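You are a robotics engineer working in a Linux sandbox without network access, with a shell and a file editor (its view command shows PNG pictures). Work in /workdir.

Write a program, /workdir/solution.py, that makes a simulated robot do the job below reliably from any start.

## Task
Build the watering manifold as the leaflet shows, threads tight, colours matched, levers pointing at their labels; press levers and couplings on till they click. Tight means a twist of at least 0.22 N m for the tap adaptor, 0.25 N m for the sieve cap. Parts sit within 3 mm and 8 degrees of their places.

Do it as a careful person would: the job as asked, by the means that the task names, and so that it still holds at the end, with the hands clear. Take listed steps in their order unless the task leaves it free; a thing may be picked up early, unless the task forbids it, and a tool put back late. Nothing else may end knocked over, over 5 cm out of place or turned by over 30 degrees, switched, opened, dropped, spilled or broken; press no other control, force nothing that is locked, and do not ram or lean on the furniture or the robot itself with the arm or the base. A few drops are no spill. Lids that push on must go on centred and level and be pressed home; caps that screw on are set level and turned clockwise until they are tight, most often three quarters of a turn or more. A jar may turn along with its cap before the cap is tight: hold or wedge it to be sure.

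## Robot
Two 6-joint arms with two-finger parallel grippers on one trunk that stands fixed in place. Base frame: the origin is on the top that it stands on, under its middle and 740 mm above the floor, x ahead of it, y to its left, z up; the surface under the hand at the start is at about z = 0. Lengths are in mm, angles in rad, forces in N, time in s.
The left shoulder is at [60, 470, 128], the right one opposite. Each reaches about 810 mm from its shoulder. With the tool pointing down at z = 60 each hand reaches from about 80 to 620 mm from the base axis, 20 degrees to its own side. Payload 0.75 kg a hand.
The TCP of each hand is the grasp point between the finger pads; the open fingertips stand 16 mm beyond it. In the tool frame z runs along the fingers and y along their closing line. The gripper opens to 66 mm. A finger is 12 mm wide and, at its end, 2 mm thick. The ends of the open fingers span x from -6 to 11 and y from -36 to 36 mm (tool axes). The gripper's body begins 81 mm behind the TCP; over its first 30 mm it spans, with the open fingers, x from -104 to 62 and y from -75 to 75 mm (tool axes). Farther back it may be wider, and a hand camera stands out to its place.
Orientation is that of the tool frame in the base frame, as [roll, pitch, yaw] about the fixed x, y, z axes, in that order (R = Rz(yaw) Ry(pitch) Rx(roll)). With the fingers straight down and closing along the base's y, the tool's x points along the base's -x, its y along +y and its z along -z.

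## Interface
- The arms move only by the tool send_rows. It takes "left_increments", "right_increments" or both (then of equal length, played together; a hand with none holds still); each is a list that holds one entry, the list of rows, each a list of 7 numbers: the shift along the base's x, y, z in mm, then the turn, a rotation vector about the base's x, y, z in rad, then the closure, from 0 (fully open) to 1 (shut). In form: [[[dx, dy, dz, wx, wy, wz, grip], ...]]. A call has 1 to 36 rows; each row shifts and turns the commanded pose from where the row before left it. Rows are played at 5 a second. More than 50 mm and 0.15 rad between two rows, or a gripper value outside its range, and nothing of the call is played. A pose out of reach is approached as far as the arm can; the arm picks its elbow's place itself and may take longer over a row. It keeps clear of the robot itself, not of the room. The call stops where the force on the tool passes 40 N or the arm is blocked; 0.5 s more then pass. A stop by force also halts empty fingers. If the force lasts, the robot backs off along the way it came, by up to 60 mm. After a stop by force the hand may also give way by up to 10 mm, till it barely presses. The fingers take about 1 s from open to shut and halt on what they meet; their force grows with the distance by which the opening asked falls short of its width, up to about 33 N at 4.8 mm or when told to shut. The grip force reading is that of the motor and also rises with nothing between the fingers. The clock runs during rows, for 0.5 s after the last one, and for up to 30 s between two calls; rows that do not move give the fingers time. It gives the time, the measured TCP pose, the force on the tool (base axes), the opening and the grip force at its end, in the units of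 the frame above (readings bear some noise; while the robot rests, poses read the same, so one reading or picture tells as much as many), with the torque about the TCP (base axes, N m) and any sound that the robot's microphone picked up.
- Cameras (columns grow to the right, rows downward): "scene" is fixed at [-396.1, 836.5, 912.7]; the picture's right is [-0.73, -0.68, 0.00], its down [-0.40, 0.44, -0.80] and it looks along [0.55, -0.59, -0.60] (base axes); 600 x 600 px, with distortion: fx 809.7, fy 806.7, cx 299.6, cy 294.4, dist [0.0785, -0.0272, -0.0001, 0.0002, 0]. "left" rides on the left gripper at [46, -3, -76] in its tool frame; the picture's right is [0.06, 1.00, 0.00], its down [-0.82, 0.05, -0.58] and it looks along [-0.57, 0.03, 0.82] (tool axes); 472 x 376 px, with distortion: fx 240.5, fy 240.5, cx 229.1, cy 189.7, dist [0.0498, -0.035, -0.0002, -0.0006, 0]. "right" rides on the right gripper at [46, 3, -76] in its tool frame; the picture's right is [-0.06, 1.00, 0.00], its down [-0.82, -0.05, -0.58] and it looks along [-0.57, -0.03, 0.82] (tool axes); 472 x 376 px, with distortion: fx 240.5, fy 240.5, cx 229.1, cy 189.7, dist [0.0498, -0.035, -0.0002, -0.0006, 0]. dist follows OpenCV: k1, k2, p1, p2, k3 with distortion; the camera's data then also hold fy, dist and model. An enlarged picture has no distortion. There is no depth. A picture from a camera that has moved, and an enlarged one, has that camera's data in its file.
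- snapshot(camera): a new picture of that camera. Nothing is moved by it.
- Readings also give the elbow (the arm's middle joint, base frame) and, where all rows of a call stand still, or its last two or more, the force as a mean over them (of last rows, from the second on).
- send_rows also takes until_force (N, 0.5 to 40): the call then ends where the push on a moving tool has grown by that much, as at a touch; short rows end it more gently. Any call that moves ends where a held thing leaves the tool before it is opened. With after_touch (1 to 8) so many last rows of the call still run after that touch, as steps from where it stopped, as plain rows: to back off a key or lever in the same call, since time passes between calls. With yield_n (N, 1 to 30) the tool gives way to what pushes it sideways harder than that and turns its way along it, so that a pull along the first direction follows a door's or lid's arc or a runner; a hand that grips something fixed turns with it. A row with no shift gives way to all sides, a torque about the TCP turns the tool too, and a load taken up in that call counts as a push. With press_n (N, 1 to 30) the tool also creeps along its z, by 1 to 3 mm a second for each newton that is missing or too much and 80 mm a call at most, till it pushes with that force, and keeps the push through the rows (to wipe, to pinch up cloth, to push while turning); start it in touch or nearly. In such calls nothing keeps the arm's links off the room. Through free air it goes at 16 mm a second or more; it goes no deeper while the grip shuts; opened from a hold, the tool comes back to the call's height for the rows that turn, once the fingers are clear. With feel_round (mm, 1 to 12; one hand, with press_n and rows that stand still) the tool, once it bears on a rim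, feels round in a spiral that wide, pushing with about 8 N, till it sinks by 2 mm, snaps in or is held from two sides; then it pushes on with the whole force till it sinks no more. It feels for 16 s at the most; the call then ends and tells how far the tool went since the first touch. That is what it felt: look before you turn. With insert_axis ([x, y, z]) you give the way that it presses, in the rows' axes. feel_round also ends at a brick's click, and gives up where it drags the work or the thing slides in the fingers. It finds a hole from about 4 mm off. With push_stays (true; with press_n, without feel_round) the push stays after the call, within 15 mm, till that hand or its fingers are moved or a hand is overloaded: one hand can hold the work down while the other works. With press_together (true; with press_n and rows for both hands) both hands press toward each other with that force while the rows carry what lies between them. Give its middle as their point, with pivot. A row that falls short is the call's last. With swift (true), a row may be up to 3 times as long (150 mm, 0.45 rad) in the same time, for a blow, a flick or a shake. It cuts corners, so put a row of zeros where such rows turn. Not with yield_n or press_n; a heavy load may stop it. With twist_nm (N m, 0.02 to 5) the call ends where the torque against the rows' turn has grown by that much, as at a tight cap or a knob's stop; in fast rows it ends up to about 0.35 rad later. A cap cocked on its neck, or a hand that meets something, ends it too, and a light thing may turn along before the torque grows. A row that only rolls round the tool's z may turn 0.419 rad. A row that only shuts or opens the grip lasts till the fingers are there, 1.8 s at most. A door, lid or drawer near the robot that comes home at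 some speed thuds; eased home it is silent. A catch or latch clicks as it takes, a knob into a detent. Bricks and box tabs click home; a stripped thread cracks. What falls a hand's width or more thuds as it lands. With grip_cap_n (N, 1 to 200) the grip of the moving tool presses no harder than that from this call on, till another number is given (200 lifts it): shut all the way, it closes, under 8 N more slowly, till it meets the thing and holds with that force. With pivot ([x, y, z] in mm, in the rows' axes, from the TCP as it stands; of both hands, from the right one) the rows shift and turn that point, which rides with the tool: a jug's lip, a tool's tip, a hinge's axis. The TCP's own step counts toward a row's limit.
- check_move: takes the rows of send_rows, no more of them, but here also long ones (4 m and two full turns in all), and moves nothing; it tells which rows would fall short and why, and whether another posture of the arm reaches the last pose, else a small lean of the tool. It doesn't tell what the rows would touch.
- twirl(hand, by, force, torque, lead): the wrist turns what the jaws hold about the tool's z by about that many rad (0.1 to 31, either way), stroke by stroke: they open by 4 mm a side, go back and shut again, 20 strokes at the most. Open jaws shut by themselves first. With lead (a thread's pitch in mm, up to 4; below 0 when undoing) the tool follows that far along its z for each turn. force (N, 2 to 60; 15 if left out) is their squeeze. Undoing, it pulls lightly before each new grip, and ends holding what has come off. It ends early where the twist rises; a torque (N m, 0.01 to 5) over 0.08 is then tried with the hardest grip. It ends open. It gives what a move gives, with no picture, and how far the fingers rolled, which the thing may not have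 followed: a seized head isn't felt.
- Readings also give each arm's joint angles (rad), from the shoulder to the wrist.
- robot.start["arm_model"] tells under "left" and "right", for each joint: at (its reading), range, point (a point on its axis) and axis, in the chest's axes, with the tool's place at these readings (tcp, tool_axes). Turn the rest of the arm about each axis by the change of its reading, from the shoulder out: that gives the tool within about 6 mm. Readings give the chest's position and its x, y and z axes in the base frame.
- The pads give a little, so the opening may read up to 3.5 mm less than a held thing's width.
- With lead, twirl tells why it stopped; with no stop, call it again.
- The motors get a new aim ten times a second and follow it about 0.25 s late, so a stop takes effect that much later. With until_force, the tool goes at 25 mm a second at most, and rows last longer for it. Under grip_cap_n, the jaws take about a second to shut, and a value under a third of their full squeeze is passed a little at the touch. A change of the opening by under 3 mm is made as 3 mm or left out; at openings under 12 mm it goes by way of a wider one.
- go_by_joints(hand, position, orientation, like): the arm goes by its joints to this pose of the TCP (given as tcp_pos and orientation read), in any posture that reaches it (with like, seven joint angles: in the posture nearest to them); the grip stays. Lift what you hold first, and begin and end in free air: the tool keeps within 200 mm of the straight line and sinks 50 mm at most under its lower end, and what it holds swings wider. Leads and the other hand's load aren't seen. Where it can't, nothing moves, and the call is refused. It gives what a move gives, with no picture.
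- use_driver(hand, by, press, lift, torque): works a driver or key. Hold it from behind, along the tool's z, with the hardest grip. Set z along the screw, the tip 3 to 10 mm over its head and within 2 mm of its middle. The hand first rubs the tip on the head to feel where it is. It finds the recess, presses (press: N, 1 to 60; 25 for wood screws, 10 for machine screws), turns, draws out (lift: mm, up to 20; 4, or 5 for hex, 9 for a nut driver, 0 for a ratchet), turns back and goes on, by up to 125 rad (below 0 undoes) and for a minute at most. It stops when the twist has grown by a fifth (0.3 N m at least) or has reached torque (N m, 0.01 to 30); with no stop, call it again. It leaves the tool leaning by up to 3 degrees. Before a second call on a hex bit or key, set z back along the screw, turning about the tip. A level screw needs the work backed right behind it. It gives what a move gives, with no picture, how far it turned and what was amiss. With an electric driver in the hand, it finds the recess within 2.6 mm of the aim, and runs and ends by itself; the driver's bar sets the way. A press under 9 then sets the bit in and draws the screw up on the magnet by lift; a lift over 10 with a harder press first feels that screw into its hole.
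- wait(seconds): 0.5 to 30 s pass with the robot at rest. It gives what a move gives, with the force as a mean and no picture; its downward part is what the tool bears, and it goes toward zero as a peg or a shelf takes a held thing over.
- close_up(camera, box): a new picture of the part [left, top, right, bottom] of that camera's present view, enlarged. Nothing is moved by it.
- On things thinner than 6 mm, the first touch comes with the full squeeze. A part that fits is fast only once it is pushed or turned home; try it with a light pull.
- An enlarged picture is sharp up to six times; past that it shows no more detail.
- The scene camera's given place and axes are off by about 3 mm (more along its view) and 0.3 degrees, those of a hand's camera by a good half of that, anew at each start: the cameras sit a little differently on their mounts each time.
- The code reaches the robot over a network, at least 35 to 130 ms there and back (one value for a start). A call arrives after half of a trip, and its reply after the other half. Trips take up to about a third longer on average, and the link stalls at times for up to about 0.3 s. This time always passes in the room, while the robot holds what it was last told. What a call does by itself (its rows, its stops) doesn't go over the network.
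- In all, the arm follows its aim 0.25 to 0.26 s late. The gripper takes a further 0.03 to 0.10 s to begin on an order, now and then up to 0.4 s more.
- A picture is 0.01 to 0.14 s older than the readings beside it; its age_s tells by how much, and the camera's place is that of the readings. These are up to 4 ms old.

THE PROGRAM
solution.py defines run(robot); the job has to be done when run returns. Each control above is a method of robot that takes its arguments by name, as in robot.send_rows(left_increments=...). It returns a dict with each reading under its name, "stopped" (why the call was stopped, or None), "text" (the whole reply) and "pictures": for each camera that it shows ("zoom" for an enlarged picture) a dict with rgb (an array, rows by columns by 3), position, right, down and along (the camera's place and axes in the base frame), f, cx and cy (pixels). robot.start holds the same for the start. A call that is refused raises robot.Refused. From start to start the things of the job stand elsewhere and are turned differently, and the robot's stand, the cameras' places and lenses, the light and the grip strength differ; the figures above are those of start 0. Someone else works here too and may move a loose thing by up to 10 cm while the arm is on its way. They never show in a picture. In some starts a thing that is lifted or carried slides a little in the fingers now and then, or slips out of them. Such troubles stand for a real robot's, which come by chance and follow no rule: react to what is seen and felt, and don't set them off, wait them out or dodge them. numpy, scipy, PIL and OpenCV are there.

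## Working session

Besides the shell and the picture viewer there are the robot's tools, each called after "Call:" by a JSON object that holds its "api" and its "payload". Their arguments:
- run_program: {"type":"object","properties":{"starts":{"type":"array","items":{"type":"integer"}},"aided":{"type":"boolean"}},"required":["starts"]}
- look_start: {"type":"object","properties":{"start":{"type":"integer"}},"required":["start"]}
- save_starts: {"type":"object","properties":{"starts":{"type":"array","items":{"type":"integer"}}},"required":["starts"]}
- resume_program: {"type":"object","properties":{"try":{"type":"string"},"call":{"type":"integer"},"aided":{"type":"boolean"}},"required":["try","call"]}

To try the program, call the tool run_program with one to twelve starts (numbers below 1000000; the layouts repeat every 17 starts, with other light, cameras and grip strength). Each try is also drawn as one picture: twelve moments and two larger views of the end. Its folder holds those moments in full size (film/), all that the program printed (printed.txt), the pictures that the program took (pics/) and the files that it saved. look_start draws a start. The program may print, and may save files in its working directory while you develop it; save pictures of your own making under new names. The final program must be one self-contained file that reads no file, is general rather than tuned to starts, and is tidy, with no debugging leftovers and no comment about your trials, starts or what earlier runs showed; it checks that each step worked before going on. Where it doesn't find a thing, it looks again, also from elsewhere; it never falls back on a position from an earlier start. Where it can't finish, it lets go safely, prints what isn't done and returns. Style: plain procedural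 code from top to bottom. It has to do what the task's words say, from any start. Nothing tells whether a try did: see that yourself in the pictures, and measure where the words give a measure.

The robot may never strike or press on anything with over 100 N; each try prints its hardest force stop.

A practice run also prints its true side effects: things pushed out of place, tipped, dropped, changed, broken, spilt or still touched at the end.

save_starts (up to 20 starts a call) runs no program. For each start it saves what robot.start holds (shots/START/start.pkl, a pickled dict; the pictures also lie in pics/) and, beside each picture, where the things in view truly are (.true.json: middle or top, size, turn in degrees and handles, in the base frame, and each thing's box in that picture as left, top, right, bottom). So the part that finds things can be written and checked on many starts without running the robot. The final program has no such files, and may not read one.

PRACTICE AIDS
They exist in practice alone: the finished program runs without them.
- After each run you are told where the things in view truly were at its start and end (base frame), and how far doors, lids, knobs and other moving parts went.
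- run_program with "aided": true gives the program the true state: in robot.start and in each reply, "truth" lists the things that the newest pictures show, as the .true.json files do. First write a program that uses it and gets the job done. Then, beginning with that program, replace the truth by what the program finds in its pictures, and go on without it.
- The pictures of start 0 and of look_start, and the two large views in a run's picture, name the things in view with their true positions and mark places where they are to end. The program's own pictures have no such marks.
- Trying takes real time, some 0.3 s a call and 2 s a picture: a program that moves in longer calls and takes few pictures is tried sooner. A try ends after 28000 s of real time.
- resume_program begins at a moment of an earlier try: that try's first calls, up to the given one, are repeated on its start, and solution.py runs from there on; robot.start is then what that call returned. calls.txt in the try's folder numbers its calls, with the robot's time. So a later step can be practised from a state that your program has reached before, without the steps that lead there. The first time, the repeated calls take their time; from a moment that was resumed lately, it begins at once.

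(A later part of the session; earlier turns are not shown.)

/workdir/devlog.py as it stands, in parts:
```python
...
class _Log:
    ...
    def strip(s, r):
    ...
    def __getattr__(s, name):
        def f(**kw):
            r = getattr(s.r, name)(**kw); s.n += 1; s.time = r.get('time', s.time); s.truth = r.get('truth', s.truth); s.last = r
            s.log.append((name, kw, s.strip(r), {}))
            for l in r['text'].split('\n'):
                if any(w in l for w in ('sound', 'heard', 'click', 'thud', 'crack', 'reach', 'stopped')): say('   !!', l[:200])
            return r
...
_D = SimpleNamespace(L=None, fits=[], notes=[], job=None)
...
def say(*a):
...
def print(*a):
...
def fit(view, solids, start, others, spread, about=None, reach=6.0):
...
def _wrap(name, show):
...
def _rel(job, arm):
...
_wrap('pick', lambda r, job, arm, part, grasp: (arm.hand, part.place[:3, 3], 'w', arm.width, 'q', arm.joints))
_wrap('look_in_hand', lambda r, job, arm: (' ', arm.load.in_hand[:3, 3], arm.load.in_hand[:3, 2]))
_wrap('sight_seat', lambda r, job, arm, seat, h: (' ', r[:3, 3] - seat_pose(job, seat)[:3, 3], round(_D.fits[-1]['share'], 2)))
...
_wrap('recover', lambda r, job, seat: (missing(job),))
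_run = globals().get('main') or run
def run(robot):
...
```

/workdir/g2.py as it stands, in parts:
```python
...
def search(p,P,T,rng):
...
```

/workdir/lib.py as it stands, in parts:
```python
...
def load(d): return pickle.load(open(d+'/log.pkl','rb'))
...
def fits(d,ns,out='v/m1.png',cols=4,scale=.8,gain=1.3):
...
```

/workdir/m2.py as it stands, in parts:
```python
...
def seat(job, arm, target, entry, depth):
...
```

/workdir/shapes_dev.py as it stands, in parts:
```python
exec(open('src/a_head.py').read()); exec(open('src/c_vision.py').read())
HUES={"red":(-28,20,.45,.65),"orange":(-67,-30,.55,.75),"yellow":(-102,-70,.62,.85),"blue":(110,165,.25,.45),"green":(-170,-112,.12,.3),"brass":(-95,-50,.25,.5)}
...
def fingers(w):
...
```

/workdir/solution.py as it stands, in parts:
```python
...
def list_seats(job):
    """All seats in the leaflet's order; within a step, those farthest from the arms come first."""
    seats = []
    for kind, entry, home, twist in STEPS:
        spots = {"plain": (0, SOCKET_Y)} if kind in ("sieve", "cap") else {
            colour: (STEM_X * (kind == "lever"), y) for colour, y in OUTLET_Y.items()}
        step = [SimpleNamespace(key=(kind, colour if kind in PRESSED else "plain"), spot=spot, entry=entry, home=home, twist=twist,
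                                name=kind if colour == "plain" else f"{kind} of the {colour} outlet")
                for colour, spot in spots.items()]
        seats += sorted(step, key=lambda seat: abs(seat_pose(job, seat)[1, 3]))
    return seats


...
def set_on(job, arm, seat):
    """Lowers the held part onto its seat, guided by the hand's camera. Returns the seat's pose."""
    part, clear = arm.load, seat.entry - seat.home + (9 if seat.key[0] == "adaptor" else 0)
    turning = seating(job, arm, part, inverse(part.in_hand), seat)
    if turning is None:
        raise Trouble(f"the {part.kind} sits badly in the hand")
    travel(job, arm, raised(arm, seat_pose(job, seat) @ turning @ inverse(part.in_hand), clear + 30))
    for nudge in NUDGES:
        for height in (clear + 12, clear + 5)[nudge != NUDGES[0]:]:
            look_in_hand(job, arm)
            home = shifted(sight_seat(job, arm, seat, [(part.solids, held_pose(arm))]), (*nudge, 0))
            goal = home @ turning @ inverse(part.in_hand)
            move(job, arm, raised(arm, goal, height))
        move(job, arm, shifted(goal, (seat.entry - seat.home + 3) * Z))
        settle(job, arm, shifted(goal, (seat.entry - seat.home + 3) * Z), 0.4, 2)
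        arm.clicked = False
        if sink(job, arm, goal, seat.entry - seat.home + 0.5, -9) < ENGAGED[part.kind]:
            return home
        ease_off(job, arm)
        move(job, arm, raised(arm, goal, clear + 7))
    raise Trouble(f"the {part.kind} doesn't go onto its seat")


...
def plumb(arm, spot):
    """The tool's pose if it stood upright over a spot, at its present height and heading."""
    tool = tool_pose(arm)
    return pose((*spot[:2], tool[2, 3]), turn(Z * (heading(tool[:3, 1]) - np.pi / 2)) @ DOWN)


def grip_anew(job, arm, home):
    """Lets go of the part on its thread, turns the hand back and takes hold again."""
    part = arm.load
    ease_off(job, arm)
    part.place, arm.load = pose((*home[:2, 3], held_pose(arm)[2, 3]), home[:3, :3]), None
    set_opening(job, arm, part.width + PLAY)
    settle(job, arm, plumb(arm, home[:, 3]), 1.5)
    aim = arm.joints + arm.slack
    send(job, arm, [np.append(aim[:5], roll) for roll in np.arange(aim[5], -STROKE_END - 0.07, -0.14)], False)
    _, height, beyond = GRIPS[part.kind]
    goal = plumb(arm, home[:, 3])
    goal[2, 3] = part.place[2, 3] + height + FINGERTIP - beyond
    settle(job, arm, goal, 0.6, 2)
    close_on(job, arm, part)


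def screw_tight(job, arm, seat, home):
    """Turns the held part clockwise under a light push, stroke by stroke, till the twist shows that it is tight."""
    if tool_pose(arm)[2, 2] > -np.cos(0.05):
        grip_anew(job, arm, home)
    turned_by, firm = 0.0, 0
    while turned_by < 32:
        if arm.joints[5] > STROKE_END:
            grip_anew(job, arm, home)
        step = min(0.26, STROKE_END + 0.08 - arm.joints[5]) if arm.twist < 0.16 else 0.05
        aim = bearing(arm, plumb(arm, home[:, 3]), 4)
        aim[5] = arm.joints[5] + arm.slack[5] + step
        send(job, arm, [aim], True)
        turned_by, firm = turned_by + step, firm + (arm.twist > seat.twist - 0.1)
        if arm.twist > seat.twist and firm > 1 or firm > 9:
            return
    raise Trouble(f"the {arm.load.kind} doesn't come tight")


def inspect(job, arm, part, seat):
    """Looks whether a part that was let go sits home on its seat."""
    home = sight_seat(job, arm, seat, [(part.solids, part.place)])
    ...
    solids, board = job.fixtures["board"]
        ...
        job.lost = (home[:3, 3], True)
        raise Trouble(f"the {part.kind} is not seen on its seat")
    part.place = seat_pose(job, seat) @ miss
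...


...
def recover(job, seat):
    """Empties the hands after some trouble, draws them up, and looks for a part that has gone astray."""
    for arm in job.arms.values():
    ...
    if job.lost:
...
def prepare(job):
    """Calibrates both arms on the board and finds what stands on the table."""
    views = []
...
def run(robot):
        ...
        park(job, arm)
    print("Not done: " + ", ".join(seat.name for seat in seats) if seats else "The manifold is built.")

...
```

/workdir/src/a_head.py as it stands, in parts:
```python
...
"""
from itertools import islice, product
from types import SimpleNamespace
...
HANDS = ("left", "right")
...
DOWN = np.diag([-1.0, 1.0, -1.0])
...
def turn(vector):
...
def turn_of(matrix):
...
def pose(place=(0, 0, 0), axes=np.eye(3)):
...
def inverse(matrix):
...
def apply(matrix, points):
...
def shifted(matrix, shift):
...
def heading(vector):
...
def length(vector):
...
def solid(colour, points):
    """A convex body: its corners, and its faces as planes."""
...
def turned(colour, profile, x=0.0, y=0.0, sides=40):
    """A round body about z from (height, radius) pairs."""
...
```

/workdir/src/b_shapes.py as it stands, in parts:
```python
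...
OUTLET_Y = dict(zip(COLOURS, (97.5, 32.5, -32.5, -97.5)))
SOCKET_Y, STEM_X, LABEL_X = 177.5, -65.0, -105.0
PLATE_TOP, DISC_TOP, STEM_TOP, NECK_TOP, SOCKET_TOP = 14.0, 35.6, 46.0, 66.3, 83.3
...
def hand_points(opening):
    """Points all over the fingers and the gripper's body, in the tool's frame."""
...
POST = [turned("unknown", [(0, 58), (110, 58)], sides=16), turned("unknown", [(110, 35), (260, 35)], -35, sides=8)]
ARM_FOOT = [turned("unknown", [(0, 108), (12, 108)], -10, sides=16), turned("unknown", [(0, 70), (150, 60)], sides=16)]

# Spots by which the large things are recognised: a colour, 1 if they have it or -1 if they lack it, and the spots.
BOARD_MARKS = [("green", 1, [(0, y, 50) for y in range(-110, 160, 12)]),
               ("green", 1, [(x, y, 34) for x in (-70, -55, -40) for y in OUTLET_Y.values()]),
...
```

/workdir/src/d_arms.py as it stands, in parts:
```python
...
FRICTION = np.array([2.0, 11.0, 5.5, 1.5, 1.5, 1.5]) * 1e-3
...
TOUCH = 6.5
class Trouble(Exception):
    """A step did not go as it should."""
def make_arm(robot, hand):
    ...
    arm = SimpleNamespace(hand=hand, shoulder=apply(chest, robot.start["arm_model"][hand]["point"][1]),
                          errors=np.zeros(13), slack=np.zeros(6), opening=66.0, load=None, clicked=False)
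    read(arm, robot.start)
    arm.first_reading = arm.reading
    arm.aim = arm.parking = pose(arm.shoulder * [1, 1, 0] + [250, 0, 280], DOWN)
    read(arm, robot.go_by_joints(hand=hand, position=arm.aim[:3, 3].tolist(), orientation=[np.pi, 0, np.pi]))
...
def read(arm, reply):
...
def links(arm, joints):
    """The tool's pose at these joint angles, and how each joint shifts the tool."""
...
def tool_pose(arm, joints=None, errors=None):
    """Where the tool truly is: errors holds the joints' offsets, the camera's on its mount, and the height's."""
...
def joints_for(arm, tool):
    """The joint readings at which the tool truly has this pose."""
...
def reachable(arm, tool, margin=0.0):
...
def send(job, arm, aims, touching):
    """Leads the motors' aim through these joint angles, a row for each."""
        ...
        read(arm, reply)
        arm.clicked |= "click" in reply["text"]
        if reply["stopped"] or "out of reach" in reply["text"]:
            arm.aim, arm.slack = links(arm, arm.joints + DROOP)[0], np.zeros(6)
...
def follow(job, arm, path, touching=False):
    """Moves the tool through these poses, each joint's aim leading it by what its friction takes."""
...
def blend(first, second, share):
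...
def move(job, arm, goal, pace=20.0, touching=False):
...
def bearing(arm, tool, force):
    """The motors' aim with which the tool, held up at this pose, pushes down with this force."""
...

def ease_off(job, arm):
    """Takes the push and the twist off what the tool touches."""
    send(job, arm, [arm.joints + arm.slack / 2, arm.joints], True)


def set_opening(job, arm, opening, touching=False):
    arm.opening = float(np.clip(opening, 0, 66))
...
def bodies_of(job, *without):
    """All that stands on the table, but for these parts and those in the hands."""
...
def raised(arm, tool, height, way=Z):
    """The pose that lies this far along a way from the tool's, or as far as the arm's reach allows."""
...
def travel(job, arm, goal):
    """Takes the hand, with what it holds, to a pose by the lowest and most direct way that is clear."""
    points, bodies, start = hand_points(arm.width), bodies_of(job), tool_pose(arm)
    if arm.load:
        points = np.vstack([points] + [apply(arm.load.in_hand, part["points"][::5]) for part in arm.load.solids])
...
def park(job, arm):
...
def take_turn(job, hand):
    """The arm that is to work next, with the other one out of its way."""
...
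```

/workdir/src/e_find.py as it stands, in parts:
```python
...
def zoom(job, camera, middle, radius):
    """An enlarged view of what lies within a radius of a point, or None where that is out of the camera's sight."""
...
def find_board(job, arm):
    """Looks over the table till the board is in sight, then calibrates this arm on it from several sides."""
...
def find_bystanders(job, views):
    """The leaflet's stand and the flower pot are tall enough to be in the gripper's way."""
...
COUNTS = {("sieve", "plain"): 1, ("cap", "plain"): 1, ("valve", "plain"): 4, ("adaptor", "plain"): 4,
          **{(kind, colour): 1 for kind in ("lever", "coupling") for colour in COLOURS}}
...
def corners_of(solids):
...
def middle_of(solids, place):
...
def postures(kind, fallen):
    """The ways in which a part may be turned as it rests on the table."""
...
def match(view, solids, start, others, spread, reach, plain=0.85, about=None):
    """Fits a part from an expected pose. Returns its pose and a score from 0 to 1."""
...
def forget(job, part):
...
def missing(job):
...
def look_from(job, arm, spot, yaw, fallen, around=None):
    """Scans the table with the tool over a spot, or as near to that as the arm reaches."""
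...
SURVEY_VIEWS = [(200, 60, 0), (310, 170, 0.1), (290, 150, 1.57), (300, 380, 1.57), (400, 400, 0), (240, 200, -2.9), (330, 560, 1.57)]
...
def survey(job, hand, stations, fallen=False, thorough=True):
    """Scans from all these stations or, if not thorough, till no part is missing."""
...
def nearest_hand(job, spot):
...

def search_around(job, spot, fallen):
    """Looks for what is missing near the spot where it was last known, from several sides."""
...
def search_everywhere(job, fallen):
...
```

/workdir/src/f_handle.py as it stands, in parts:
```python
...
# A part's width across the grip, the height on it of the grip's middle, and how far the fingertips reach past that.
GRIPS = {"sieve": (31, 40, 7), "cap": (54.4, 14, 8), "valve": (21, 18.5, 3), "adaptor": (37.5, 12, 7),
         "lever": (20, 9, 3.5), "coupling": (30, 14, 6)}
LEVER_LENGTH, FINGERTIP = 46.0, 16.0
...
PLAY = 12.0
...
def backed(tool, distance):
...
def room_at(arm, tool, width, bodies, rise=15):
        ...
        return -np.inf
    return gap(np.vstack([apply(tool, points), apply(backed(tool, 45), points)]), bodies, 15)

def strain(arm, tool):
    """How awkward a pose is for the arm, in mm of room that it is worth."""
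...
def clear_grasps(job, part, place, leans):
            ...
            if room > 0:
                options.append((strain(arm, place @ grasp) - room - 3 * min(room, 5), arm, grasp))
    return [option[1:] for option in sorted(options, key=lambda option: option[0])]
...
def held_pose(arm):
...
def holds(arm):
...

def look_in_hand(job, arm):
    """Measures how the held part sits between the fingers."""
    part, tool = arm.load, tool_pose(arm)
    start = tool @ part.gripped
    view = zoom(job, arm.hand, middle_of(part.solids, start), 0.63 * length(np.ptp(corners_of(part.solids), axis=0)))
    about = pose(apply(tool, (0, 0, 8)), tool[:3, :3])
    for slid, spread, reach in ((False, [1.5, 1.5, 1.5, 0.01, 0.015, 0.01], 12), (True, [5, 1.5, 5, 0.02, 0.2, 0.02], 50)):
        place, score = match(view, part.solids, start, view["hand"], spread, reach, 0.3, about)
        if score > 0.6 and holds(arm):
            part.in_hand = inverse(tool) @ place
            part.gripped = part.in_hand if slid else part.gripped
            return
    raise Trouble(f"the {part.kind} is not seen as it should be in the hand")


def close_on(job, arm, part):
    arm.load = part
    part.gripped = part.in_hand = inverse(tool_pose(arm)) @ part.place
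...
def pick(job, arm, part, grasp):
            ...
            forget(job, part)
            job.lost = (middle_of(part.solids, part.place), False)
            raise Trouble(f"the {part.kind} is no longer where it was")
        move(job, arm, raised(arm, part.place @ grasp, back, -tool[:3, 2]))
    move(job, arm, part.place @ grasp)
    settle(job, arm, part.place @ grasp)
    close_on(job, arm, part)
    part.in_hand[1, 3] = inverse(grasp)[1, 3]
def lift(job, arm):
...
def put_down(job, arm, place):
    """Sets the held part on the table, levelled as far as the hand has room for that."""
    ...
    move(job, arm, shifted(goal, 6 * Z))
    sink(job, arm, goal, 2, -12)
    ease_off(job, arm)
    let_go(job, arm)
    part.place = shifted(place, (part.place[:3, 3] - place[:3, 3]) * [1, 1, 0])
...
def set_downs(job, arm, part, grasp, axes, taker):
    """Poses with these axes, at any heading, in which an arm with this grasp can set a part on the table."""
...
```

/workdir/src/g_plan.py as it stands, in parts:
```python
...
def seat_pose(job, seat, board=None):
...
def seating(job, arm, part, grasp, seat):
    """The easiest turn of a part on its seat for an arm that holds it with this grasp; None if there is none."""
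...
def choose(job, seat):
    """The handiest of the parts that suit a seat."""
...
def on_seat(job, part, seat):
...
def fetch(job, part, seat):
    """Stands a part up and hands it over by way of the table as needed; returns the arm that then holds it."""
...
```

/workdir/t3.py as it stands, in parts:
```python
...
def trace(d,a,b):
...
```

```bash
cd /workdir && cat > ed.py <<'E'
def sub(f,a,b,n=1):
    f='/workdir/src/'+f if not f.startswith('/') else f
    s=open(f).read(); assert s.count(a)>=1,(f,a); open(f,'w').write(s.replace(a,b) if n==0 else s.replace(a,b,n))
def func(f,name,new):
    import re
    f='/workdir/src/'+f
    s=open(f).read(); m=re.search(r'^def %s\(.*?(?=^\S|\Z)'%name,s,re.S|re.M)
    m=re.search(r'^def %s\([^\n]*\n(?:(?:[ \t]+[^\n]*)?\n)*'%name,s,re.M); assert m,name
    tail='\n\n' if m.end()<len(s) and new else ''
    open(f,'w').write(s[:m.start()]+(new.strip('\n')+'\n' if new else '')+tail+s[m.end():])
E
python3 - <<'E'
from ed import *
sub('b_shapes.py','''
# Spots by which''','''# The robot keeps its hands out of this space round each arm's foot.
KEEP_OUT = [turned("unknown", [(0, 124), (96, 124)], sides=24)]

# Spots by which''')
f='d_arms.py'
sub(f,'load=None, clicked=False)','load=None)')
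sub(f,'''        arm.clicked |= "click" in reply["text"]
''','''        for sound in re.findall("snap|click|pop", str(reply.get("heard"))):
            job.clicked = sound != "pop"
''')
sub('a_head.py','from itertools','import re\nfrom itertools')
func(f,'creep','''
def creep(job, arm, goal, touching=False):
    """A small step toward a pose. The big joints stick, so the wrist makes up for their least changes."""
    goal = blend(tool_pose(arm), goal, 0.75)
    change = joints_for(arm, goal) - arm.joints
    change[:3] *= abs(change[:3]) > 0.002
    rest = goal[:3, 3] - tool_pose(arm, arm.joints + change)[:3, 3]
    change[3:5] += np.linalg.lstsq(links(arm, arm.joints)[1][3:5].T, rest, rcond=None)[0]
    follow(job, arm, [tool_pose(arm, arm.joints + change)] * 2, touching)
''')
func(f,'settle','''
def settle(job, arm, goal):
    """Brings the tool to a pose in free air, and corrects what it misses that by."""
    move(job, arm, goal)
    for _ in range(4):
        miss = apply(inverse(tool_pose(arm)), goal[:3, 3])
        if length(miss[:2]) < 1.0 and abs(miss[2]) < 1.5 or arm.push > TOUCH:
            return
        creep(job, arm, goal)
''')
func(f,'ease_off','''
def ease_off(job, arm):
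    """Takes the push and the twist off what the tool touches, without ever pulling on it."""
    leads = np.linspace(arm.slack, np.clip(arm.slack, -FRICTION / 2, FRICTION / 2), 4)[1:]
    send(job, arm, arm.joints + leads, True)
''')
sub(f,'''    points, bodies, start = hand_points(arm.width), bodies_of(job), tool_pose(arm)
''','''    points, bodies, start = hand_points(arm.width), bodies_of(job) + [arm.keep_out], tool_pose(arm)
''')
sub(f,'''    arm.first_reading = arm.reading
''','''    arm.first_reading, arm.keep_out = arm.reading, (KEEP_OUT, pose(arm.shoulder * [1, 1, 0]))
''')
f='f_handle.py'
sub(f,'"sieve": (31, 40, 7)','"sieve": (31, 40, 5.5)')
sub(f,'''apply(backed(tool, 45), points)]), bodies, 15)''','''apply(backed(tool, 45), points)]), bodies + [arm.keep_out], 15)''')
sub(f,'''                options.append((strain(arm, place @ grasp) - room - 3 * min(room, 5), arm, grasp))''',
'''                variety = 6 * job.setbacks * job.dice.random()
                options.append((strain(arm, place @ grasp) - room - 3 * min(room, 5) + variety, arm, grasp))''')
func(f,'look_in_hand','''
def look_in_hand(job, arm):
    """Measures how the held part sits between the fingers. Tells whether it was seen there."""
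    part, tool = arm.load, tool_pose(arm)
    if not holds(arm):
        raise Trouble(f"the {part.kind} has slipped out of the fingers")
    start = tool @ part.gripped
    view = zoom(job, arm.hand, middle_of(part.solids, start), 0.63 * length(np.ptp(corners_of(part.solids), axis=0)))
    about = pose(apply(tool, (0, 0, 8)), tool[:3, :3])
    for slid, spread, reach in ((False, [1.5, 1.5, 1.5, 0.01, 0.015, 0.01], 12), (True, [5, 1.5, 5, 0.02, 0.2, 0.02], 50)):
        place, score = match(view, part.solids, start, view["hand"], spread, reach, 0.3, about)
        if score > 0.6:
            part.in_hand = inverse(tool) @ place
            part.gripped = part.in_hand if slid else part.gripped
            return True
    return False
''')
sub(f,'''            job.lost = (middle_of(part.solids, part.place), False)
''','''            job.lost = middle_of(part.solids, part.place)
''')
sub(f,'''    move(job, arm, part.place @ grasp)
    settle(job, arm, part.place @ grasp)
''','''    settle(job, arm, part.place @ grasp)
''')
func(f,'let_go','''
def draw_back(job, arm, opening):
    """Takes the push off, opens the fingers so far and draws them away."""
    ease_off(job, arm)
    set_opening(job, arm, opening, True)
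    tool = tool_pose(arm)
    move(job, arm, raised(arm, tool, 45, -tool[:3, 2]))


def let_go(job, arm):
    part = arm.load
    part.place, arm.load = held_pose(arm), None
    draw_back(job, arm, part.width + PLAY)
''')
func(f,'sink','''
def sink(job, arm, goal, highest, free):
    """Lowers the tool step by step over a pose till something bears it. Down to free it is in free air."""
    for height in np.arange(highest, -11, -2.5):
        creep(job, arm, shifted(goal, height * Z), height < free)
        if arm.push > TOUCH:
            break
''')
sub(f,'''    sink(job, arm, goal, 2, -12)
    ease_off(job, arm)
''','''    sink(job, arm, goal, 3, 0)
''')
f='e_find.py'
func(f,'search_around','''
def search_around(job, spot):
    """Looks for what is missing near the spot where it was last known: from several sides, also if it has fallen over."""
    arm = take_turn(job, nearest_hand(job, spot))
    for swerve, fallen in ((0, False), (1.6, False), (-1.6, False), (0, True), (1.2, True), (-1.2, True)):
        if missing(job):
            yaw = heading(spot - arm.shoulder) + swerve
            look_from(job, arm, spot - turn(Z * yaw) @ (70 * X), yaw, fallen, spot)
''')
E
cat > src/h_build.py <<'E'


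# ---------------------------------------------------------------- fitting the parts

# The leaflet's steps. For each part: the heights of its underside where it meets its seat, under which it has surely
# found that, and when it is home; and the twist reading (N m) at which its thread is surely tight.
STEPS = [("sieve", SOCKET_TOP, 60.0, 50.8, 0), ("cap", SOCKET_TOP, 82.2, 74.3, 0.45),
         ("valve", NECK_TOP, 60.0, 54.2, 0), ("adaptor", 68.0, 66.3, 58.5, 0.42),
         ("lever", STEM_TOP, 40.0, 35.2, 0), ("coupling", 101.5, 87.0, 81.0, 0)]
# The parts that are pressed on, with the height of the face on which the fingertips bear.
PRESSED = {"lever": 16.0, "coupling": 36.1}
STROKE_END = 2.65
# Where to aim, try after try, if a part doesn't go in.
NUDGES = [(0, 0), (0, 0), (0, 0), (1, 0), (-1, 0), (0, 1), (0, -1), (1.3, 1.3), (-1.3, -1.3), (1.3, -1.3), (-1.3, 1.3)]


def list_seats(job):
    """All seats in the leaflet's order; within a step, those farthest from the arms come first."""
    seats = []
    for kind, entry, engaged, home, twist in STEPS:
        spots = {"plain": (0, SOCKET_Y)} if kind in ("sieve", "cap") else {
            colour: (STEM_X * (kind == "lever"), y) for colour, y in OUTLET_Y.items()}
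        step = [SimpleNamespace(key=(kind, colour if kind in PRESSED else "plain"), spot=spot, twist=twist,
                                entry=entry, engaged=engaged, home=home,
                                name=kind if colour == "plain" else f"{kind} of the {colour} outlet")
                for colour, spot in spots.items()]
        seats += sorted(step, key=lambda seat: abs(seat_pose(job, seat)[1, 3]))
    return seats


def sight_seat(job, arm, seat, hiding):
    """The seat's pose as the hand's camera sees the board from here, or else as the calibration has it."""
    solids, board = job.fixtures["board"]
    spot = apply(board, (*seat.spot, seat.entry))
    view = zoom(job, arm.hand, spot, 70)
    if view:
        place, share, _ = fit(view, solids, board, view["hand"] + hiding, [0.8] * 3 + [0.002] * 3, pose(spot), 6)
        board = place if share > 0.5 else board
    return seat_pose(job, seat, board)


def set_on(job, arm, seat):
    """Lowers the held part onto its seat, guided by the hand's camera. Returns the seat's pose."""
    part, entry = arm.load, seat.entry - seat.home
    turning = seating(job, arm, part, inverse(part.in_hand), seat)
    if turning is None:
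        raise Trouble(f"the {part.kind} sits badly in the hand")
    travel(job, arm, raised(arm, seat_pose(job, seat) @ turning @ inverse(part.in_hand), entry + 35))
    look_in_hand(job, arm)
    move(job, arm, raised(arm, seat_pose(job, seat) @ turning @ inverse(part.in_hand), entry + 12))
    for nudge in NUDGES:
        if not look_in_hand(job, arm):
            raise Trouble(f"the {part.kind} is not seen as it should be in the hand")
        home = sight_seat(job, arm, seat, [(part.solids, held_pose(arm))])
        goal = shifted(home, (*nudge, 0)) @ turning @ inverse(part.in_hand)
        job.clicked = False
        sink(job, arm, goal, entry + 8, entry - 1)
        if held_pose(arm)[2, 3] - home[2, 3] < seat.engaged - seat.home:
            return home
        ease_off(job, arm)
        move(job, arm, raised(arm, goal, entry + 11))
    raise Trouble(f"the {part.kind} doesn't go onto its seat")


def comes_off(job, arm):
    """Whether a light pull lifts the held part off its seat."""
    start = tool_pose(arm)
    for height in np.arange(2, 15, 2):
        creep(job, arm, shifted(start, height * Z), True)
        if arm.push < -TOUCH:
            ease_off(job, arm)
            return False
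    return True


def press_home(job, arm, part):
    """Presses a part down with the fingertips on its top, ever harder till it clicks."""
    axes = tool_pose(arm)[:3, :3]
    goal = pose(apply(part.place, (0, 0, PRESSED[part.kind])) - FINGERTIP * axes[:, 2], axes)
    settle(job, arm, shifted(goal, 4 * Z))
    set_opening(job, arm, 0)
    sink(job, arm, goal, 1.5, 0)
    for force in range(7, 38, 3):
        if job.clicked or arm.push > 33:
            break
        send(job, arm, [bearing(arm, pose((*goal[:2, 3], tool_pose(arm)[2, 3]), axes), force)] * 2, True)
    draw_back(job, arm, part.width + PLAY)
    if not job.clicked:
        raise Trouble(f"the {part.kind} doesn't click home")


def plumb(arm, spot):
    """The tool's pose if it stood upright over a spot, at its present height and heading."""
    tool = tool_pose(arm)
    return pose((*spot[:2], tool[2, 3]), turn(Z * (heading(tool[:3, 1]) - np.pi / 2)) @ DOWN)


def grip_anew(job, arm, home):
    """Lets go of the part on its thread, turns the hand back and takes hold again."""
    part = arm.load
    part.place, arm.load = shifted(home, np.clip(held_pose(arm)[2, 3] - home[2, 3], 0, 7) * Z), None
    _, height, beyond = GRIPS[part.kind]
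    level = part.place[2, 3] + height + FINGERTIP - beyond
    ease_off(job, arm)
    set_opening(job, arm, part.width + PLAY)
    settle(job, arm, pose((*home[:2, 3], level), plumb(arm, home[:, 3])[:3, :3]))
    aim = arm.joints + arm.slack
    send(job, arm, [np.append(aim[:5], roll) for roll in np.arange(aim[5], -STROKE_END - 0.07, -0.14)], False)
    settle(job, arm, pose((*home[:2, 3], level), plumb(arm, home[:, 3])[:3, :3]))
    close_on(job, arm, part)


def screw_tight(job, arm, seat, home):
    """Turns the held part clockwise under a light push, stroke by stroke, till the twist shows that it is tight."""
    if tool_pose(arm)[2, 2] > -np.cos(0.05):
        grip_anew(job, arm, home)
    turned_by, firm = 0.0, 0
    while turned_by < 32:
        if arm.joints[5] > STROKE_END:
            grip_anew(job, arm, home)
        step = min(0.26, STROKE_END + 0.08 - arm.joints[5]) if arm.twist < 0.16 else 0.05
        aim = bearing(arm, plumb(arm, home[:, 3]), 3)
        aim[5] = arm.joints[5] + arm.slack[5] + step
        send(job, arm, [aim], True)
        turned_by, firm = turned_by + step, firm + (arm.twist > seat.twist - 0.1)
        if arm.twist > seat.twist and firm > 1 or firm > 9:
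            return
    raise Trouble(f"the {arm.load.kind} doesn't come tight")


def sight_seated(job, arm, part, seat):
    """How far a part lies off its home, as a pose, if the hand's camera sees it on its seat."""
    home = sight_seat(job, arm, seat, [(part.solids, part.place)])
    start = shifted(home, Z * np.clip(part.place[2, 3] - home[2, 3], 0, 20))
    solids, board = job.fixtures["board"]
    view = zoom(job, arm.hand, middle_of(part.solids, start), 45)
    if not view:
        return None
    others = view["hand"] + [(solids, home @ inverse(seat_pose(job, seat)) @ board)]
    place, score = match(view, part.solids, start, others, [0.7, 0.7, 8, 0.02, 0.02, 0.05], 45, 0.15)
    return inverse(home) @ place if score > 0.4 else None


def inspect(job, arm, part, seat):
    """Looks whether a part that was let go sits home on its seat, from other sides too if it doesn't seem to."""
    start, seen = tool_pose(arm), False
    for roll in (0, 0.8, -0.8):
        if roll:
            higher = raised(arm, start, 25, -start[:3, 2]) @ pose(axes=turn(Z * roll))
            if not reachable(arm, higher):
                continue
            travel(job, arm, higher)
        miss = sight_seated(job, arm, part, seat)
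        if miss is not None:
            part.place, seen = seat_pose(job, seat) @ miss, True
            if length(miss[:2, 3]) < 2 and -3 < miss[2, 3] < 1.8 and length(turn_of(miss)[:3 if part.kind == "lever" else 2]) < 0.1:
                return
    if not seen:
        forget(job, part)
        job.lost = seat_pose(job, seat)[:3, 3]
    raise Trouble(f"the {part.kind} is not " + ("home" if seen else "seen on its seat"))


def install(job, seat):
    job.seat = seat
    part = choose(job, seat)
    seated = on_seat(job, part, seat)
    arm = fetch(job, part, seat)
    if seated and not comes_off(job, arm):
        home = sight_seat(job, arm, seat, [(part.solids, held_pose(arm))])
    else:
        lift(job, arm)
        home = set_on(job, arm, seat)
    if seat.twist:
        screw_tight(job, arm, seat, home)
    let_go(job, arm)
    if part.kind in PRESSED and not job.clicked:
        part.place[:2, 3] = home[:2, 3]
        press_home(job, arm, part)
    inspect(job, arm, part, seat)
    forget(job, part)
    job.needed[seat.key] -= 1
    job.parts = [other for other in job.parts if job.needed[other.key]]
    solids, board = job.fixtures["board"]
    fitted = [solid(body["colour"], body["points"] + (*seat.spot, seat.home)) for body in part.solids]
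    job.fixtures["board"] = (solids + fitted, board)


# ---------------------------------------------------------------- the whole job

def empty_hand(job, arm):
    """Lets go of what a hand holds where that is borne, or else sets it on the table."""
    part = arm.load
    if not holds(arm):
        forget(job, part)
        job.lost, arm.load = tool_pose(arm)[:3, 3] * [1, 1, 0], None
        set_opening(job, arm, part.width + PLAY)
        return
    part.place = held_pose(arm)
    lowest = apply(part.place, corners_of(part.solids))[:, 2].min()
    if lowest < 3 or on_seat(job, part, job.seat) and lowest < job.seat.engaged + 1:
        let_go(job, arm)
        return
    move(job, arm, raised(arm, tool_pose(arm), 20))
    axes = min(postures(part.kind, True), key=lambda axes: length(turn_of(axes.T @ part.place[:3, :3])[:2]))
    place = next(set_downs(job, arm, part, inverse(part.in_hand), axes, arm), part.origin)
    put_down(job, arm, place)


def recover(job):
    """Empties the hands after some trouble, draws them up, and looks for a part that has gone astray."""
    for arm in job.arms.values():
        if arm.load:
            empty_hand(job, arm)
        if tool_pose(arm)[2, 3] < 130:
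            draw_back(job, arm, max(arm.opening, 25))
    if job.lost is not None:
        spot, job.lost = job.lost, None
        search_around(job, spot)


def persist(job, name, step, *arguments):
    """Tries a step till it works, setting things right in between. Tells whether it did."""
    for job.setbacks in range(8):
        try:
            if job.setbacks:
                recover(job)
            step(job, *arguments)
            return True
        except (Trouble, job.robot.Refused) as trouble:
            print(f"{name}: {trouble}")
    return False


def prepare(job):
    """Calibrates both arms on the board and finds what stands on the table."""
    views = []
    for hand in HANDS:
        views += find_board(job, take_turn(job, hand))
        find_bystanders(job, views)
        views += survey(job, hand, SURVEY_VIEWS)
    find_bystanders(job, views)
    search_everywhere(job, False)


def finish(job):
    for arm in job.arms.values():
        if arm.load:
            empty_hand(job, arm)
        park(job, arm)


def run(robot):
    arms = {hand: make_arm(robot, hand) for hand in HANDS}
    feet = {hand: (ARM_FOOT, pose(arm.shoulder * [1, 1, 0])) for hand, arm in arms.items()}
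    job = SimpleNamespace(robot=robot, arms=arms, fixtures={"post": (POST, pose()), **feet}, parts=[], needed=dict(COUNTS),
                          sightings=[], levels={}, seat=None, lost=None, clicked=False, dice=np.random.default_rng(1))
    undone = ["everything"]
    if persist(job, "looking round", prepare):
        seats = list_seats(job)
        while seats and persist(job, seats[0].name, install, seats[0]):
            seats.pop(0)
        undone = [seat.name for seat in seats]
    persist(job, "taking the hands away", finish)
    print("Not done: " + ", ".join(undone) if undone else "The manifold is built.")
E
python3 - <<'E'
from ed import *
sub('f_handle.py','''    close_on(job, arm, part)
    part.in_hand[1, 3]''','''    part.origin = part.place
    close_on(job, arm, part)
    part.in_hand[1, 3]''')
f='/workdir/devlog.py'
s=open(f).read()
a=s.index("_wrap('look_in_hand'");b=s.index("_run = globals()")
s=s[:a]+'''_wrap('look_in_hand', lambda r, job, arm: (' ', r, arm.load.in_hand[:3, 3], arm.load.in_hand[:3, 2], round(_D.fits[-1]['share'], 2)))
_wrap('sight_seat', lambda r, job, arm, seat, h: (' ', r[:3, 3] - seat_pose(job, seat)[:3, 3], round(_D.fits[-1]['share'], 2)))
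_wrap('put_down', lambda r, job, arm, place: (place[:3, 3],))
_wrap('sink', lambda r, job, arm, goal, *a: ('  h %.1f' % (tool_pose(arm) - goal)[2, 3], _rel(job, arm) if arm.load else '', 'off', (tool_pose(arm) - goal)[:2, 3], arm.push))
_wrap('press_home', lambda r, job, arm, part: ([(e[2][arm.hand + '_ft_force'][2], e[2].get('heard')) if e[2].get('heard') else e[2][arm.hand + '_ft_force'][2] for e in _D.L.log[-9:-1] if e[0] == 'send_rows'],))
_wrap('comes_off', lambda r, job, arm: (r, arm.push))
_wrap('grip_anew', lambda r, job, arm, home: (_rel(job, arm), arm.width))
_wrap('screw_tight', lambda r, job, arm, *a: (_rel(job, arm), [e[2][arm.hand + '_moment'][2] for e in _D.L.log[-8:] if e[0] == 'send_rows']))
_wrap('sight_seated', lambda r, job, arm, part, seat: (seat.name, *((None,) if r is None else (r[:3, 3], turn_of(r))), round(_D.fits[-1]['share'], 2)))
_wrap('recover', lambda r, job: (missing(job),))
'''+s[b:]
s=s.replace("if any(w in l for w in ('sound', 'heard', 'click', 'thud', 'crack', 'reach', 'stopped')): say('   !!', l[:200])","if any(w in l for w in ('sound', 'heard', 'click', 'thud', 'crack', 'reach', 'stopped')) and l != 'heard: snap': say('   !!', l[:200])")
open(f,'w').write(s)
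E
./mk.sh
```

```text
(no output)
```

Call:
{"api": "run_program", "payload": {"starts": [1,2,5,6,9,11]}}

```text
start 1: the program ran to its end; ended at 1940 s after 1678 calls; force stops 0; side effects: none; picture: runs/019_start1/film.png
truly, at the start (base frame, mm): check valve middle [369.0, 229.0, 12.0], turned -31.0 degrees; check valve middle [192.0, 24.0, 12.0], turned -163.0 degrees; check valve middle [455.0, 404.0, 12.0], turned -57.0 degrees; check valve middle [281.0, 317.0, 12.0], turned 11.0 degrees; mesh sieve middle [142.0, 64.0, 23.0], turned -137.0 degrees; tap adaptor middle [467.0, 264.0, 22.0], turned 161.0 degrees; red hose coupling middle [439.0, -212.0, 15.0], turned -65.0 degrees; red tap lever middle [160.0, -338.0, 8.0], turned -75.0 degrees; tap adaptor middle [170.0, 374.0, 22.0], turned 11.0 degrees; yellow hose coupling middle [140.0, -267.0, 15.0], turned -31.0 degrees; yellow tap lever middle [410.0, -281.0, 8.0], turned -79.0 degrees; tap adaptor middle [123.0, 181.0, 22.0], turned 40.0 degrees; blue hose coupling middle [283.0, -514.0, 15.0], turned -81.0 degrees; blue tap lever middle [433.0, -493.0, 8.0], turned -170.0 degrees; tap adaptor middle [434.0, -106.0, 22.0], turned -96.0 degrees; orange hose coupling middle [360.0, -355.0, 15.0], turned -174.0 degrees
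truly, at the end (base frame, mm): check valve middle [358.0, -60.0, 66.0], turned -81.0 degrees; check valve middle [358.0, -190.0, 66.0], turned -57.0 degrees; tap adaptor middle [358.0, -190.0, 79.0], turned 157.0 degrees; red hose coupling middle [358.0, 5.0, 106.0], turned 149.0 degrees; red tap lever middle [280.0, 5.0, 44.0], turned -89.0 degrees; tap adaptor middle [358.0, 5.0, 79.0], turned 46.0 degrees; yellow hose coupling middle [358.0, -60.0, 106.0], turned 161.0 degrees; yellow tap lever middle [280.0, -60.0, 44.0], turned -89.0 degrees; tap adaptor middle [358.0, -125.0, 79.0], turned 37.0 degrees; blue hose coupling middle [358.0, -125.0, 106.0], turned -31.0 degrees; blue tap lever middle [280.0, -125.0, 44.0], turned -89.0 degrees; tap adaptor middle [358.0, -60.0, 79.0], turned -91.0 degrees; orange hose coupling middle [358.0, -190.0, 106.0], turned -79.0 degrees; orange tap lever middle [280.0, -190.0, 44.0], turned -89.0 degrees; sieve cap middle [358.0, 85.0, 88.0], turned 164.0 degrees; clay plant pot middle [398.0, 570.0, 70.0], turned -90.0 degrees
The manifold is built.

start 2: the program ran to its end; ended at 1505 s after 1272 calls; force stops 0; side effects: none; picture: runs/019_start2/film.png
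truly, at the start (base frame, mm): check valve middle [140.0, -173.0, 12.0], turned 70.0 degrees; check valve middle [79.0, -163.0, 12.0], turned 90.0 degrees; check valve middle [330.0, 304.0, 12.0], turned -9.0 degrees; check valve middle [308.0, 159.0, 12.0], turned -52.0 degrees; mesh sieve middle [464.0, 167.0, 23.0], turned -96.0 degrees; tap adaptor middle [391.0, -145.0, 22.0], turned -36.0 degrees; red hose coupling middle [295.0, -461.0, 15.0], turned 54.0 degrees; red tap lever middle [214.0, -464.0, 8.0], turned 102.0 degrees; tap adaptor middle [539.0, 176.0, 22.0], turned 153.0 degrees; yellow hose coupling middle [374.0, -642.0, 15.0], turned 93.0 degrees; yellow tap lever middle [24.0, -327.0, 8.0], turned -121.0 degrees; tap adaptor middle [130.0, 258.0, 22.0], turned -78.0 degrees; blue hose coupling middle [260.0, -558.0, 15.0], turned 114.0 degrees; blue tap lever middle [252.0, -642.0, 8.0], turned -168.0 degrees; tap adaptor middle [268.0, 100.0, 22.0], turned 55.0 degrees; orange hose coupling middle [384.0, -264.0, 15.0], turned 180.0 degrees
truly, at the end (base frame, mm): mesh sieve middle [309.0, -66.0, 74.0], turned -124.0 degrees; tap adaptor middle [308.0, -145.0, 79.0], turned 39.0 degrees; red hose coupling middle [295.0, -461.0, 15.0], turned 54.0 degrees; red tap lever middle [230.0, -145.0, 44.0], turned -92.0 degrees; tap adaptor middle [308.0, -275.0, 79.0], turned 84.0 degrees; yellow hose coupling middle [374.0, -642.0, 15.0], turned 93.0 degrees; yellow tap lever middle [24.0, -327.0, 8.0], turned -121.0 degrees; tap adaptor middle [308.0, -340.0, 79.0], turned -59.0 degrees; blue hose coupling middle [260.0, -558.0, 15.0], turned 114.0 degrees; blue tap lever middle [252.0, -642.0, 8.0], turned -168.0 degrees; tap adaptor middle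 [308.0, -210.0, 79.0], turned 46.0 degrees; orange hose coupling middle [384.0, -264.0, 15.0], turned 180.0 degrees; orange tap lever middle [197.0, -580.0, 8.0], turned -22.0 degrees; sieve cap middle [308.0, -65.0, 88.0], turned -53.0 degrees; clay plant pot middle [348.0, 420.0, 70.0], turned -90.0 degrees; leaflet middle [538.0, -157.0, 133.0], turned -90.0 degrees
Not done: lever of the yellow outlet, lever of the blue outl

start 5: the program ran to its end; ended at 2061 s after 1658 calls; force stops 3, the hardest at 50 N; side effects: none; picture: runs/019_start5/film.png
truly, at the start (base frame, mm): check valve middle [159.0, 172.0, 12.0], turned -58.0 degrees; check valve middle [234.0, 383.0, 12.0], turned -148.0 degrees; check valve middle [161.0, 219.0, 12.0], turned 137.0 degrees; check valve middle [160.0, 332.0, 12.0], turned 154.0 degrees; tap adaptor middle [135.0, 79.0, 22.0], turned 147.0 degrees; red hose coupling middle [383.0, -275.0, 15.0], turned -2.0 degrees; red tap lever middle [340.0, -190.0, 8.0], turned 60.0 degrees; tap adaptor middle [454.0, 140.0, 22.0], turned -113.0 degrees; yellow hose coupling middle [212.0, -127.0, 15.0], turned -32.0 degrees; yellow tap lever middle [144.0, -147.0, 8.0], turned -52.0 degrees; tap adaptor middle [294.0, 504.0, 22.0], turned 34.0 degrees; blue hose coupling middle [377.0, -378.0, 15.0], turned -5.0 degrees; blue tap lever middle [204.0, -430.0, 8.0], turned 87.0 degrees; tap adaptor middle [549.0, 326.0, 22.0], turned 35.0 degrees; orange hose coupling middle [187.0, -29.0, 15.0], turned -92.0 degrees; orange tap lever middle [169.0, -255.0, 8.0], turned 147.0 degrees
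truly, at the end (base frame, mm): check valve middle [358.0, 40.0, 66.0], turned -150.0 degrees; tap adaptor middle [358.0, -25.0, 79.0], turned 114.0 degrees; red hose coupling middle [383.0, -275.0, 15.0], turned -2.0 degrees; red tap lever middle [280.0, 105.0, 44.0], turned -89.0 degrees; tap adaptor middle [358.0, -90.0, 79.0], turned -99.0 degrees; yellow hose coupling middle [358.0, 40.0, 106.0], turned -112.0 degrees; yellow tap lever middle [280.0, 40.0, 44.0], turned -90.0 degrees; tap adaptor middle [358.0, 40.0, 79.0], turned 19.0 degrees; blue hose coupling middle [358.0, -25.0, 106.0], turned -19.0 degrees; blue tap lever middle [280.0, -25.0, 44.0], turned -90.0 degrees; tap adaptor middle [358.0, 105.0, 79.0], turned 19.0 degrees; orange hose coupling middle [145.0, -24.0, 15.0], turned -86.0 degrees; orange tap lever middle [280.0, -90.0, 44.0], turned -90.0 degrees; sieve cap middle [358.0, 185.0, 88.0], turned 119.0 degrees; clay plant pot middle [398.0, 670.0, 70.0], turned -90.0 degrees; seed tray middle [488.0, -560.0, 25.0], turned -3.0 degrees
Not done: coupling of the orange outlet, coupling of the red

start 6: the program ran to its end; ended at 1934 s after 1578 calls; force stops 0; side effects: none; picture: runs/019_start6/film.png
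truly, at the start (base frame, mm): check valve middle [315.0, 323.0, 12.0], turned 70.0 degrees; check valve middle [308.0, 525.0, 12.0], turned 119.0 degrees; check valve middle [312.0, 375.0, 12.0], turned 99.0 degrees; check valve middle [403.0, 396.0, 12.0], turned -84.0 degrees; mesh sieve middle [165.0, 263.0, 23.0], turned 172.0 degrees; tap adaptor middle [269.0, 450.0, 22.0], turned 106.0 degrees; red tap lever middle [115.0, -82.0, 8.0], turned 123.0 degrees; tap adaptor middle [415.0, 525.0, 22.0], turned -13.0 degrees; yellow hose coupling middle [363.0, -157.0, 15.0], turned -47.0 degrees; yellow tap lever middle [212.0, -79.0, 8.0], turned -18.0 degrees; tap adaptor middle [450.0, 287.0, 22.0], turned -93.0 degrees; blue hose coupling middle [453.0, -274.0, 15.0], turned -102.0 degrees; blue tap lever middle [342.0, -259.0, 8.0], turned -179.0 degrees; tap adaptor middle [198.0, 443.0, 22.0], turned 65.0 degrees; orange hose coupling middle [431.0, -139.0, 15.0], turned -83.0 degrees; orange tap lever middle [204.0, -276.0, 8.0], turned 102.0 degrees
truly, at the end (base frame, mm): check valve middle [358.0, 90.0, 66.0], turned -44.0 degrees; check valve middle [359.0, 25.0, 66.0], turned 118.0 degrees; check valve middle [358.0, -41.0, 66.0], turned 161.0 degrees; mesh sieve middle [357.0, 235.0, 74.0], turned -120.0 degrees; tap adaptor middle [358.0, 25.0, 79.0], turned 82.0 degrees; red hose coupling middle [358.0, 155.0, 106.0], turned 173.0 degrees; red tap lever middle [280.0, 155.0, 44.0], turned -90.0 degrees; tap adaptor middle [358.0, 90.0, 79.0], turned -66.0 degrees; yellow hose coupling middle [358.0, 90.0, 106.0], turned -23.0 degrees; yellow tap lever middle [280.0, 90.0, 44.0], turned -90.0 degrees; tap adaptor middle [358.0, -40.0,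 79.0], turned -163.0 degrees; blue hose coupling middle [358.0, 25.0, 106.0], turned -81.0 degrees; blue tap lever middle [280.0, 25.0, 44.0], turned -90.0 degrees; tap adaptor middle [358.0, 155.0, 79.0], turned 117.0 degrees; orange hose coupling middle [358.0, -40.0, 106.0], turned -44.0 degrees; orange tap lever middle [280.0, -40.0, 44.0], turned -91.0 degrees
The manifold is built.

start 9: the program ran to its end; ended at 1987 s after 1728 calls; force stops 1, the hardest at 42 N; side effects: none; picture: runs/019_start9/film.png
truly, at the start (base frame, mm): check valve middle [469.0, 238.0, 12.0], turned -24.0 degrees; check valve middle [455.0, 78.0, 12.0], turned 117.0 degrees; check valve middle [199.0, 314.0, 12.0], turned -160.0 degrees; check valve middle [143.0, 130.0, 12.0], turned -177.0 degrees; mesh sieve middle [386.0, 325.0, 23.0], turned 149.0 degrees; tap adaptor middle [360.0, 218.0, 22.0], turned 35.0 degrees; red hose coupling middle [268.0, -484.0, 15.0], turned -81.0 degrees; red tap lever middle [429.0, -309.0, 8.0], turned 133.0 degrees; tap adaptor middle [567.0, 347.0, 22.0], turned -94.0 degrees; yellow hose coupling middle [339.0, -331.0, 15.0], turned 25.0 degrees; yellow tap lever middle [445.0, -104.0, 8.0], turned -104.0 degrees; tap adaptor middle [209.0, 182.0, 22.0], turned 112.0 degrees; blue hose coupling middle [215.0, -23.0, 15.0], turned -125.0 degrees; blue tap lever middle [338.0, -409.0, 8.0], turned -3.0 degrees; tap adaptor middle [93.0, 311.0, 22.0], turned 26.0 degrees; orange hose coupling middle [193.0, -109.0, 15.0], turned -108.0 degrees
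truly, at the end (base frame, mm): check valve middle [358.0, -190.0, 66.0], turned -33.0 degrees; check valve middle [358.0, -125.0, 66.0], turned -134.0 degrees; mesh sieve middle [358.0, 84.0, 74.0], turned 148.0 degrees; tap adaptor middle [358.0, -125.0, 79.0], turned 30.0 degrees; red hose coupling middle [358.0, 5.0, 106.0], turned 79.0 degrees; red tap lever middle [280.0, 4.0, 44.0], turned -88.0 degrees; tap adaptor middle [358.0, -190.0, 79.0], turned -101.0 degrees; yellow hose coupling middle [358.0, -60.0, 106.0], turned -135.0 degrees; yellow tap lever middle [280.0, -60.0, 44.0], turned -90.0 degrees; tap adaptor middle [358.0, -60.0, 79.0], turned 103.0 degrees; blue hose coupling middle [358.0, -125.0, 106.0], turned -119.0 degrees; blue tap lever middle [280.0, -125.0, 44.0], turned -90.0 degrees; tap adaptor middle [358.0, 5.0, 79.0], turned 88.0 degrees; orange hose coupling middle [358.0, -190.0, 106.0], turned -143.0 degrees; orange tap lever middle [280.0, -190.0, 44.0], turned -91.0 degrees; sieve cap middle [358.0, 85.0, 88.0], turned 10.0 degrees
The manifold is built.

start 11: the program ran to its end; ended at 2037 s after 1630 calls; force stops 0; side effects: none; picture: runs/019_start11/film.png
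truly, at the start (base frame, mm): check valve middle [97.0, 134.0, 12.0], turned 61.0 degrees; check valve middle [464.0, 216.0, 12.0], turned 31.0 degrees; check valve middle [627.0, 317.0, 12.0], turned 56.0 degrees; check valve middle [91.0, 296.0, 12.0], turned 72.0 degrees; mesh sieve middle [423.0, 335.0, 23.0], turned -157.0 degrees; tap adaptor middle [515.0, 352.0, 22.0], turned -71.0 degrees; red hose coupling middle [140.0, -51.0, 15.0], turned -72.0 degrees; red tap lever middle [295.0, -223.0, 8.0], turned 165.0 degrees; tap adaptor middle [254.0, 292.0, 22.0], turned 124.0 degrees; yellow hose coupling middle [360.0, -280.0, 15.0], turned -164.0 degrees; yellow tap lever middle [464.0, -197.0, 8.0], turned 54.0 degrees; tap adaptor middle [240.0, 500.0, 22.0], turned -151.0 degrees; blue hose coupling middle [453.0, -16.0, 15.0], turned -149.0 degrees; blue tap lever middle [150.0, -337.0, 8.0], turned -129.0 degrees; tap adaptor middle [330.0, 368.0, 22.0], turned 15.0 degrees; orange hose coupling middle [568.0, -209.0, 15.0], turned 130.0 degrees
truly, at the end (base frame, mm): check valve middle [358.0, -90.0, 66.0], turned 24.0 degrees; check valve middle [358.0, 105.0, 66.0], turned -40.0 degrees; tap adaptor middle [358.0, 105.0, 79.0], turned -99.0 degrees; red hose coupling middle [358.0, 105.0, 106.0], turned -46.0 degrees; red tap lever middle [280.0, 105.0, 44.0], turned -89.0 degrees; tap adaptor middle [358.0, -25.0, 79.0], turned 95.0 degrees; yellow hose coupling middle [358.0, 40.0, 106.0], turned 122.0 degrees; yellow tap lever middle [280.0, 40.0, 44.0], turned -90.0 degrees; tap adaptor middle [358.0, 40.0, 79.0], turned -143.0 degrees; blue hose coupling middle [358.0, -25.0, 106.0], turned 147.0 degrees; blue tap lever middle [280.0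, -25.0, 44.0], turned -90.0 degrees; tap adaptor middle [358.0, -90.0, 79.0], turned 9.0 degrees; orange hose coupling middle [358.0, -90.0, 106.0], turned -79.0 degrees; orange tap lever middle [280.0, -90.0, 44.0], turned -90.0 degrees; sieve cap middle [358.0, 185.0, 88.0], turned -25.0 degrees; clay plant pot middle [398.0, 670.0, 70.0], turned -90.0 degrees
The manifold is built.
```

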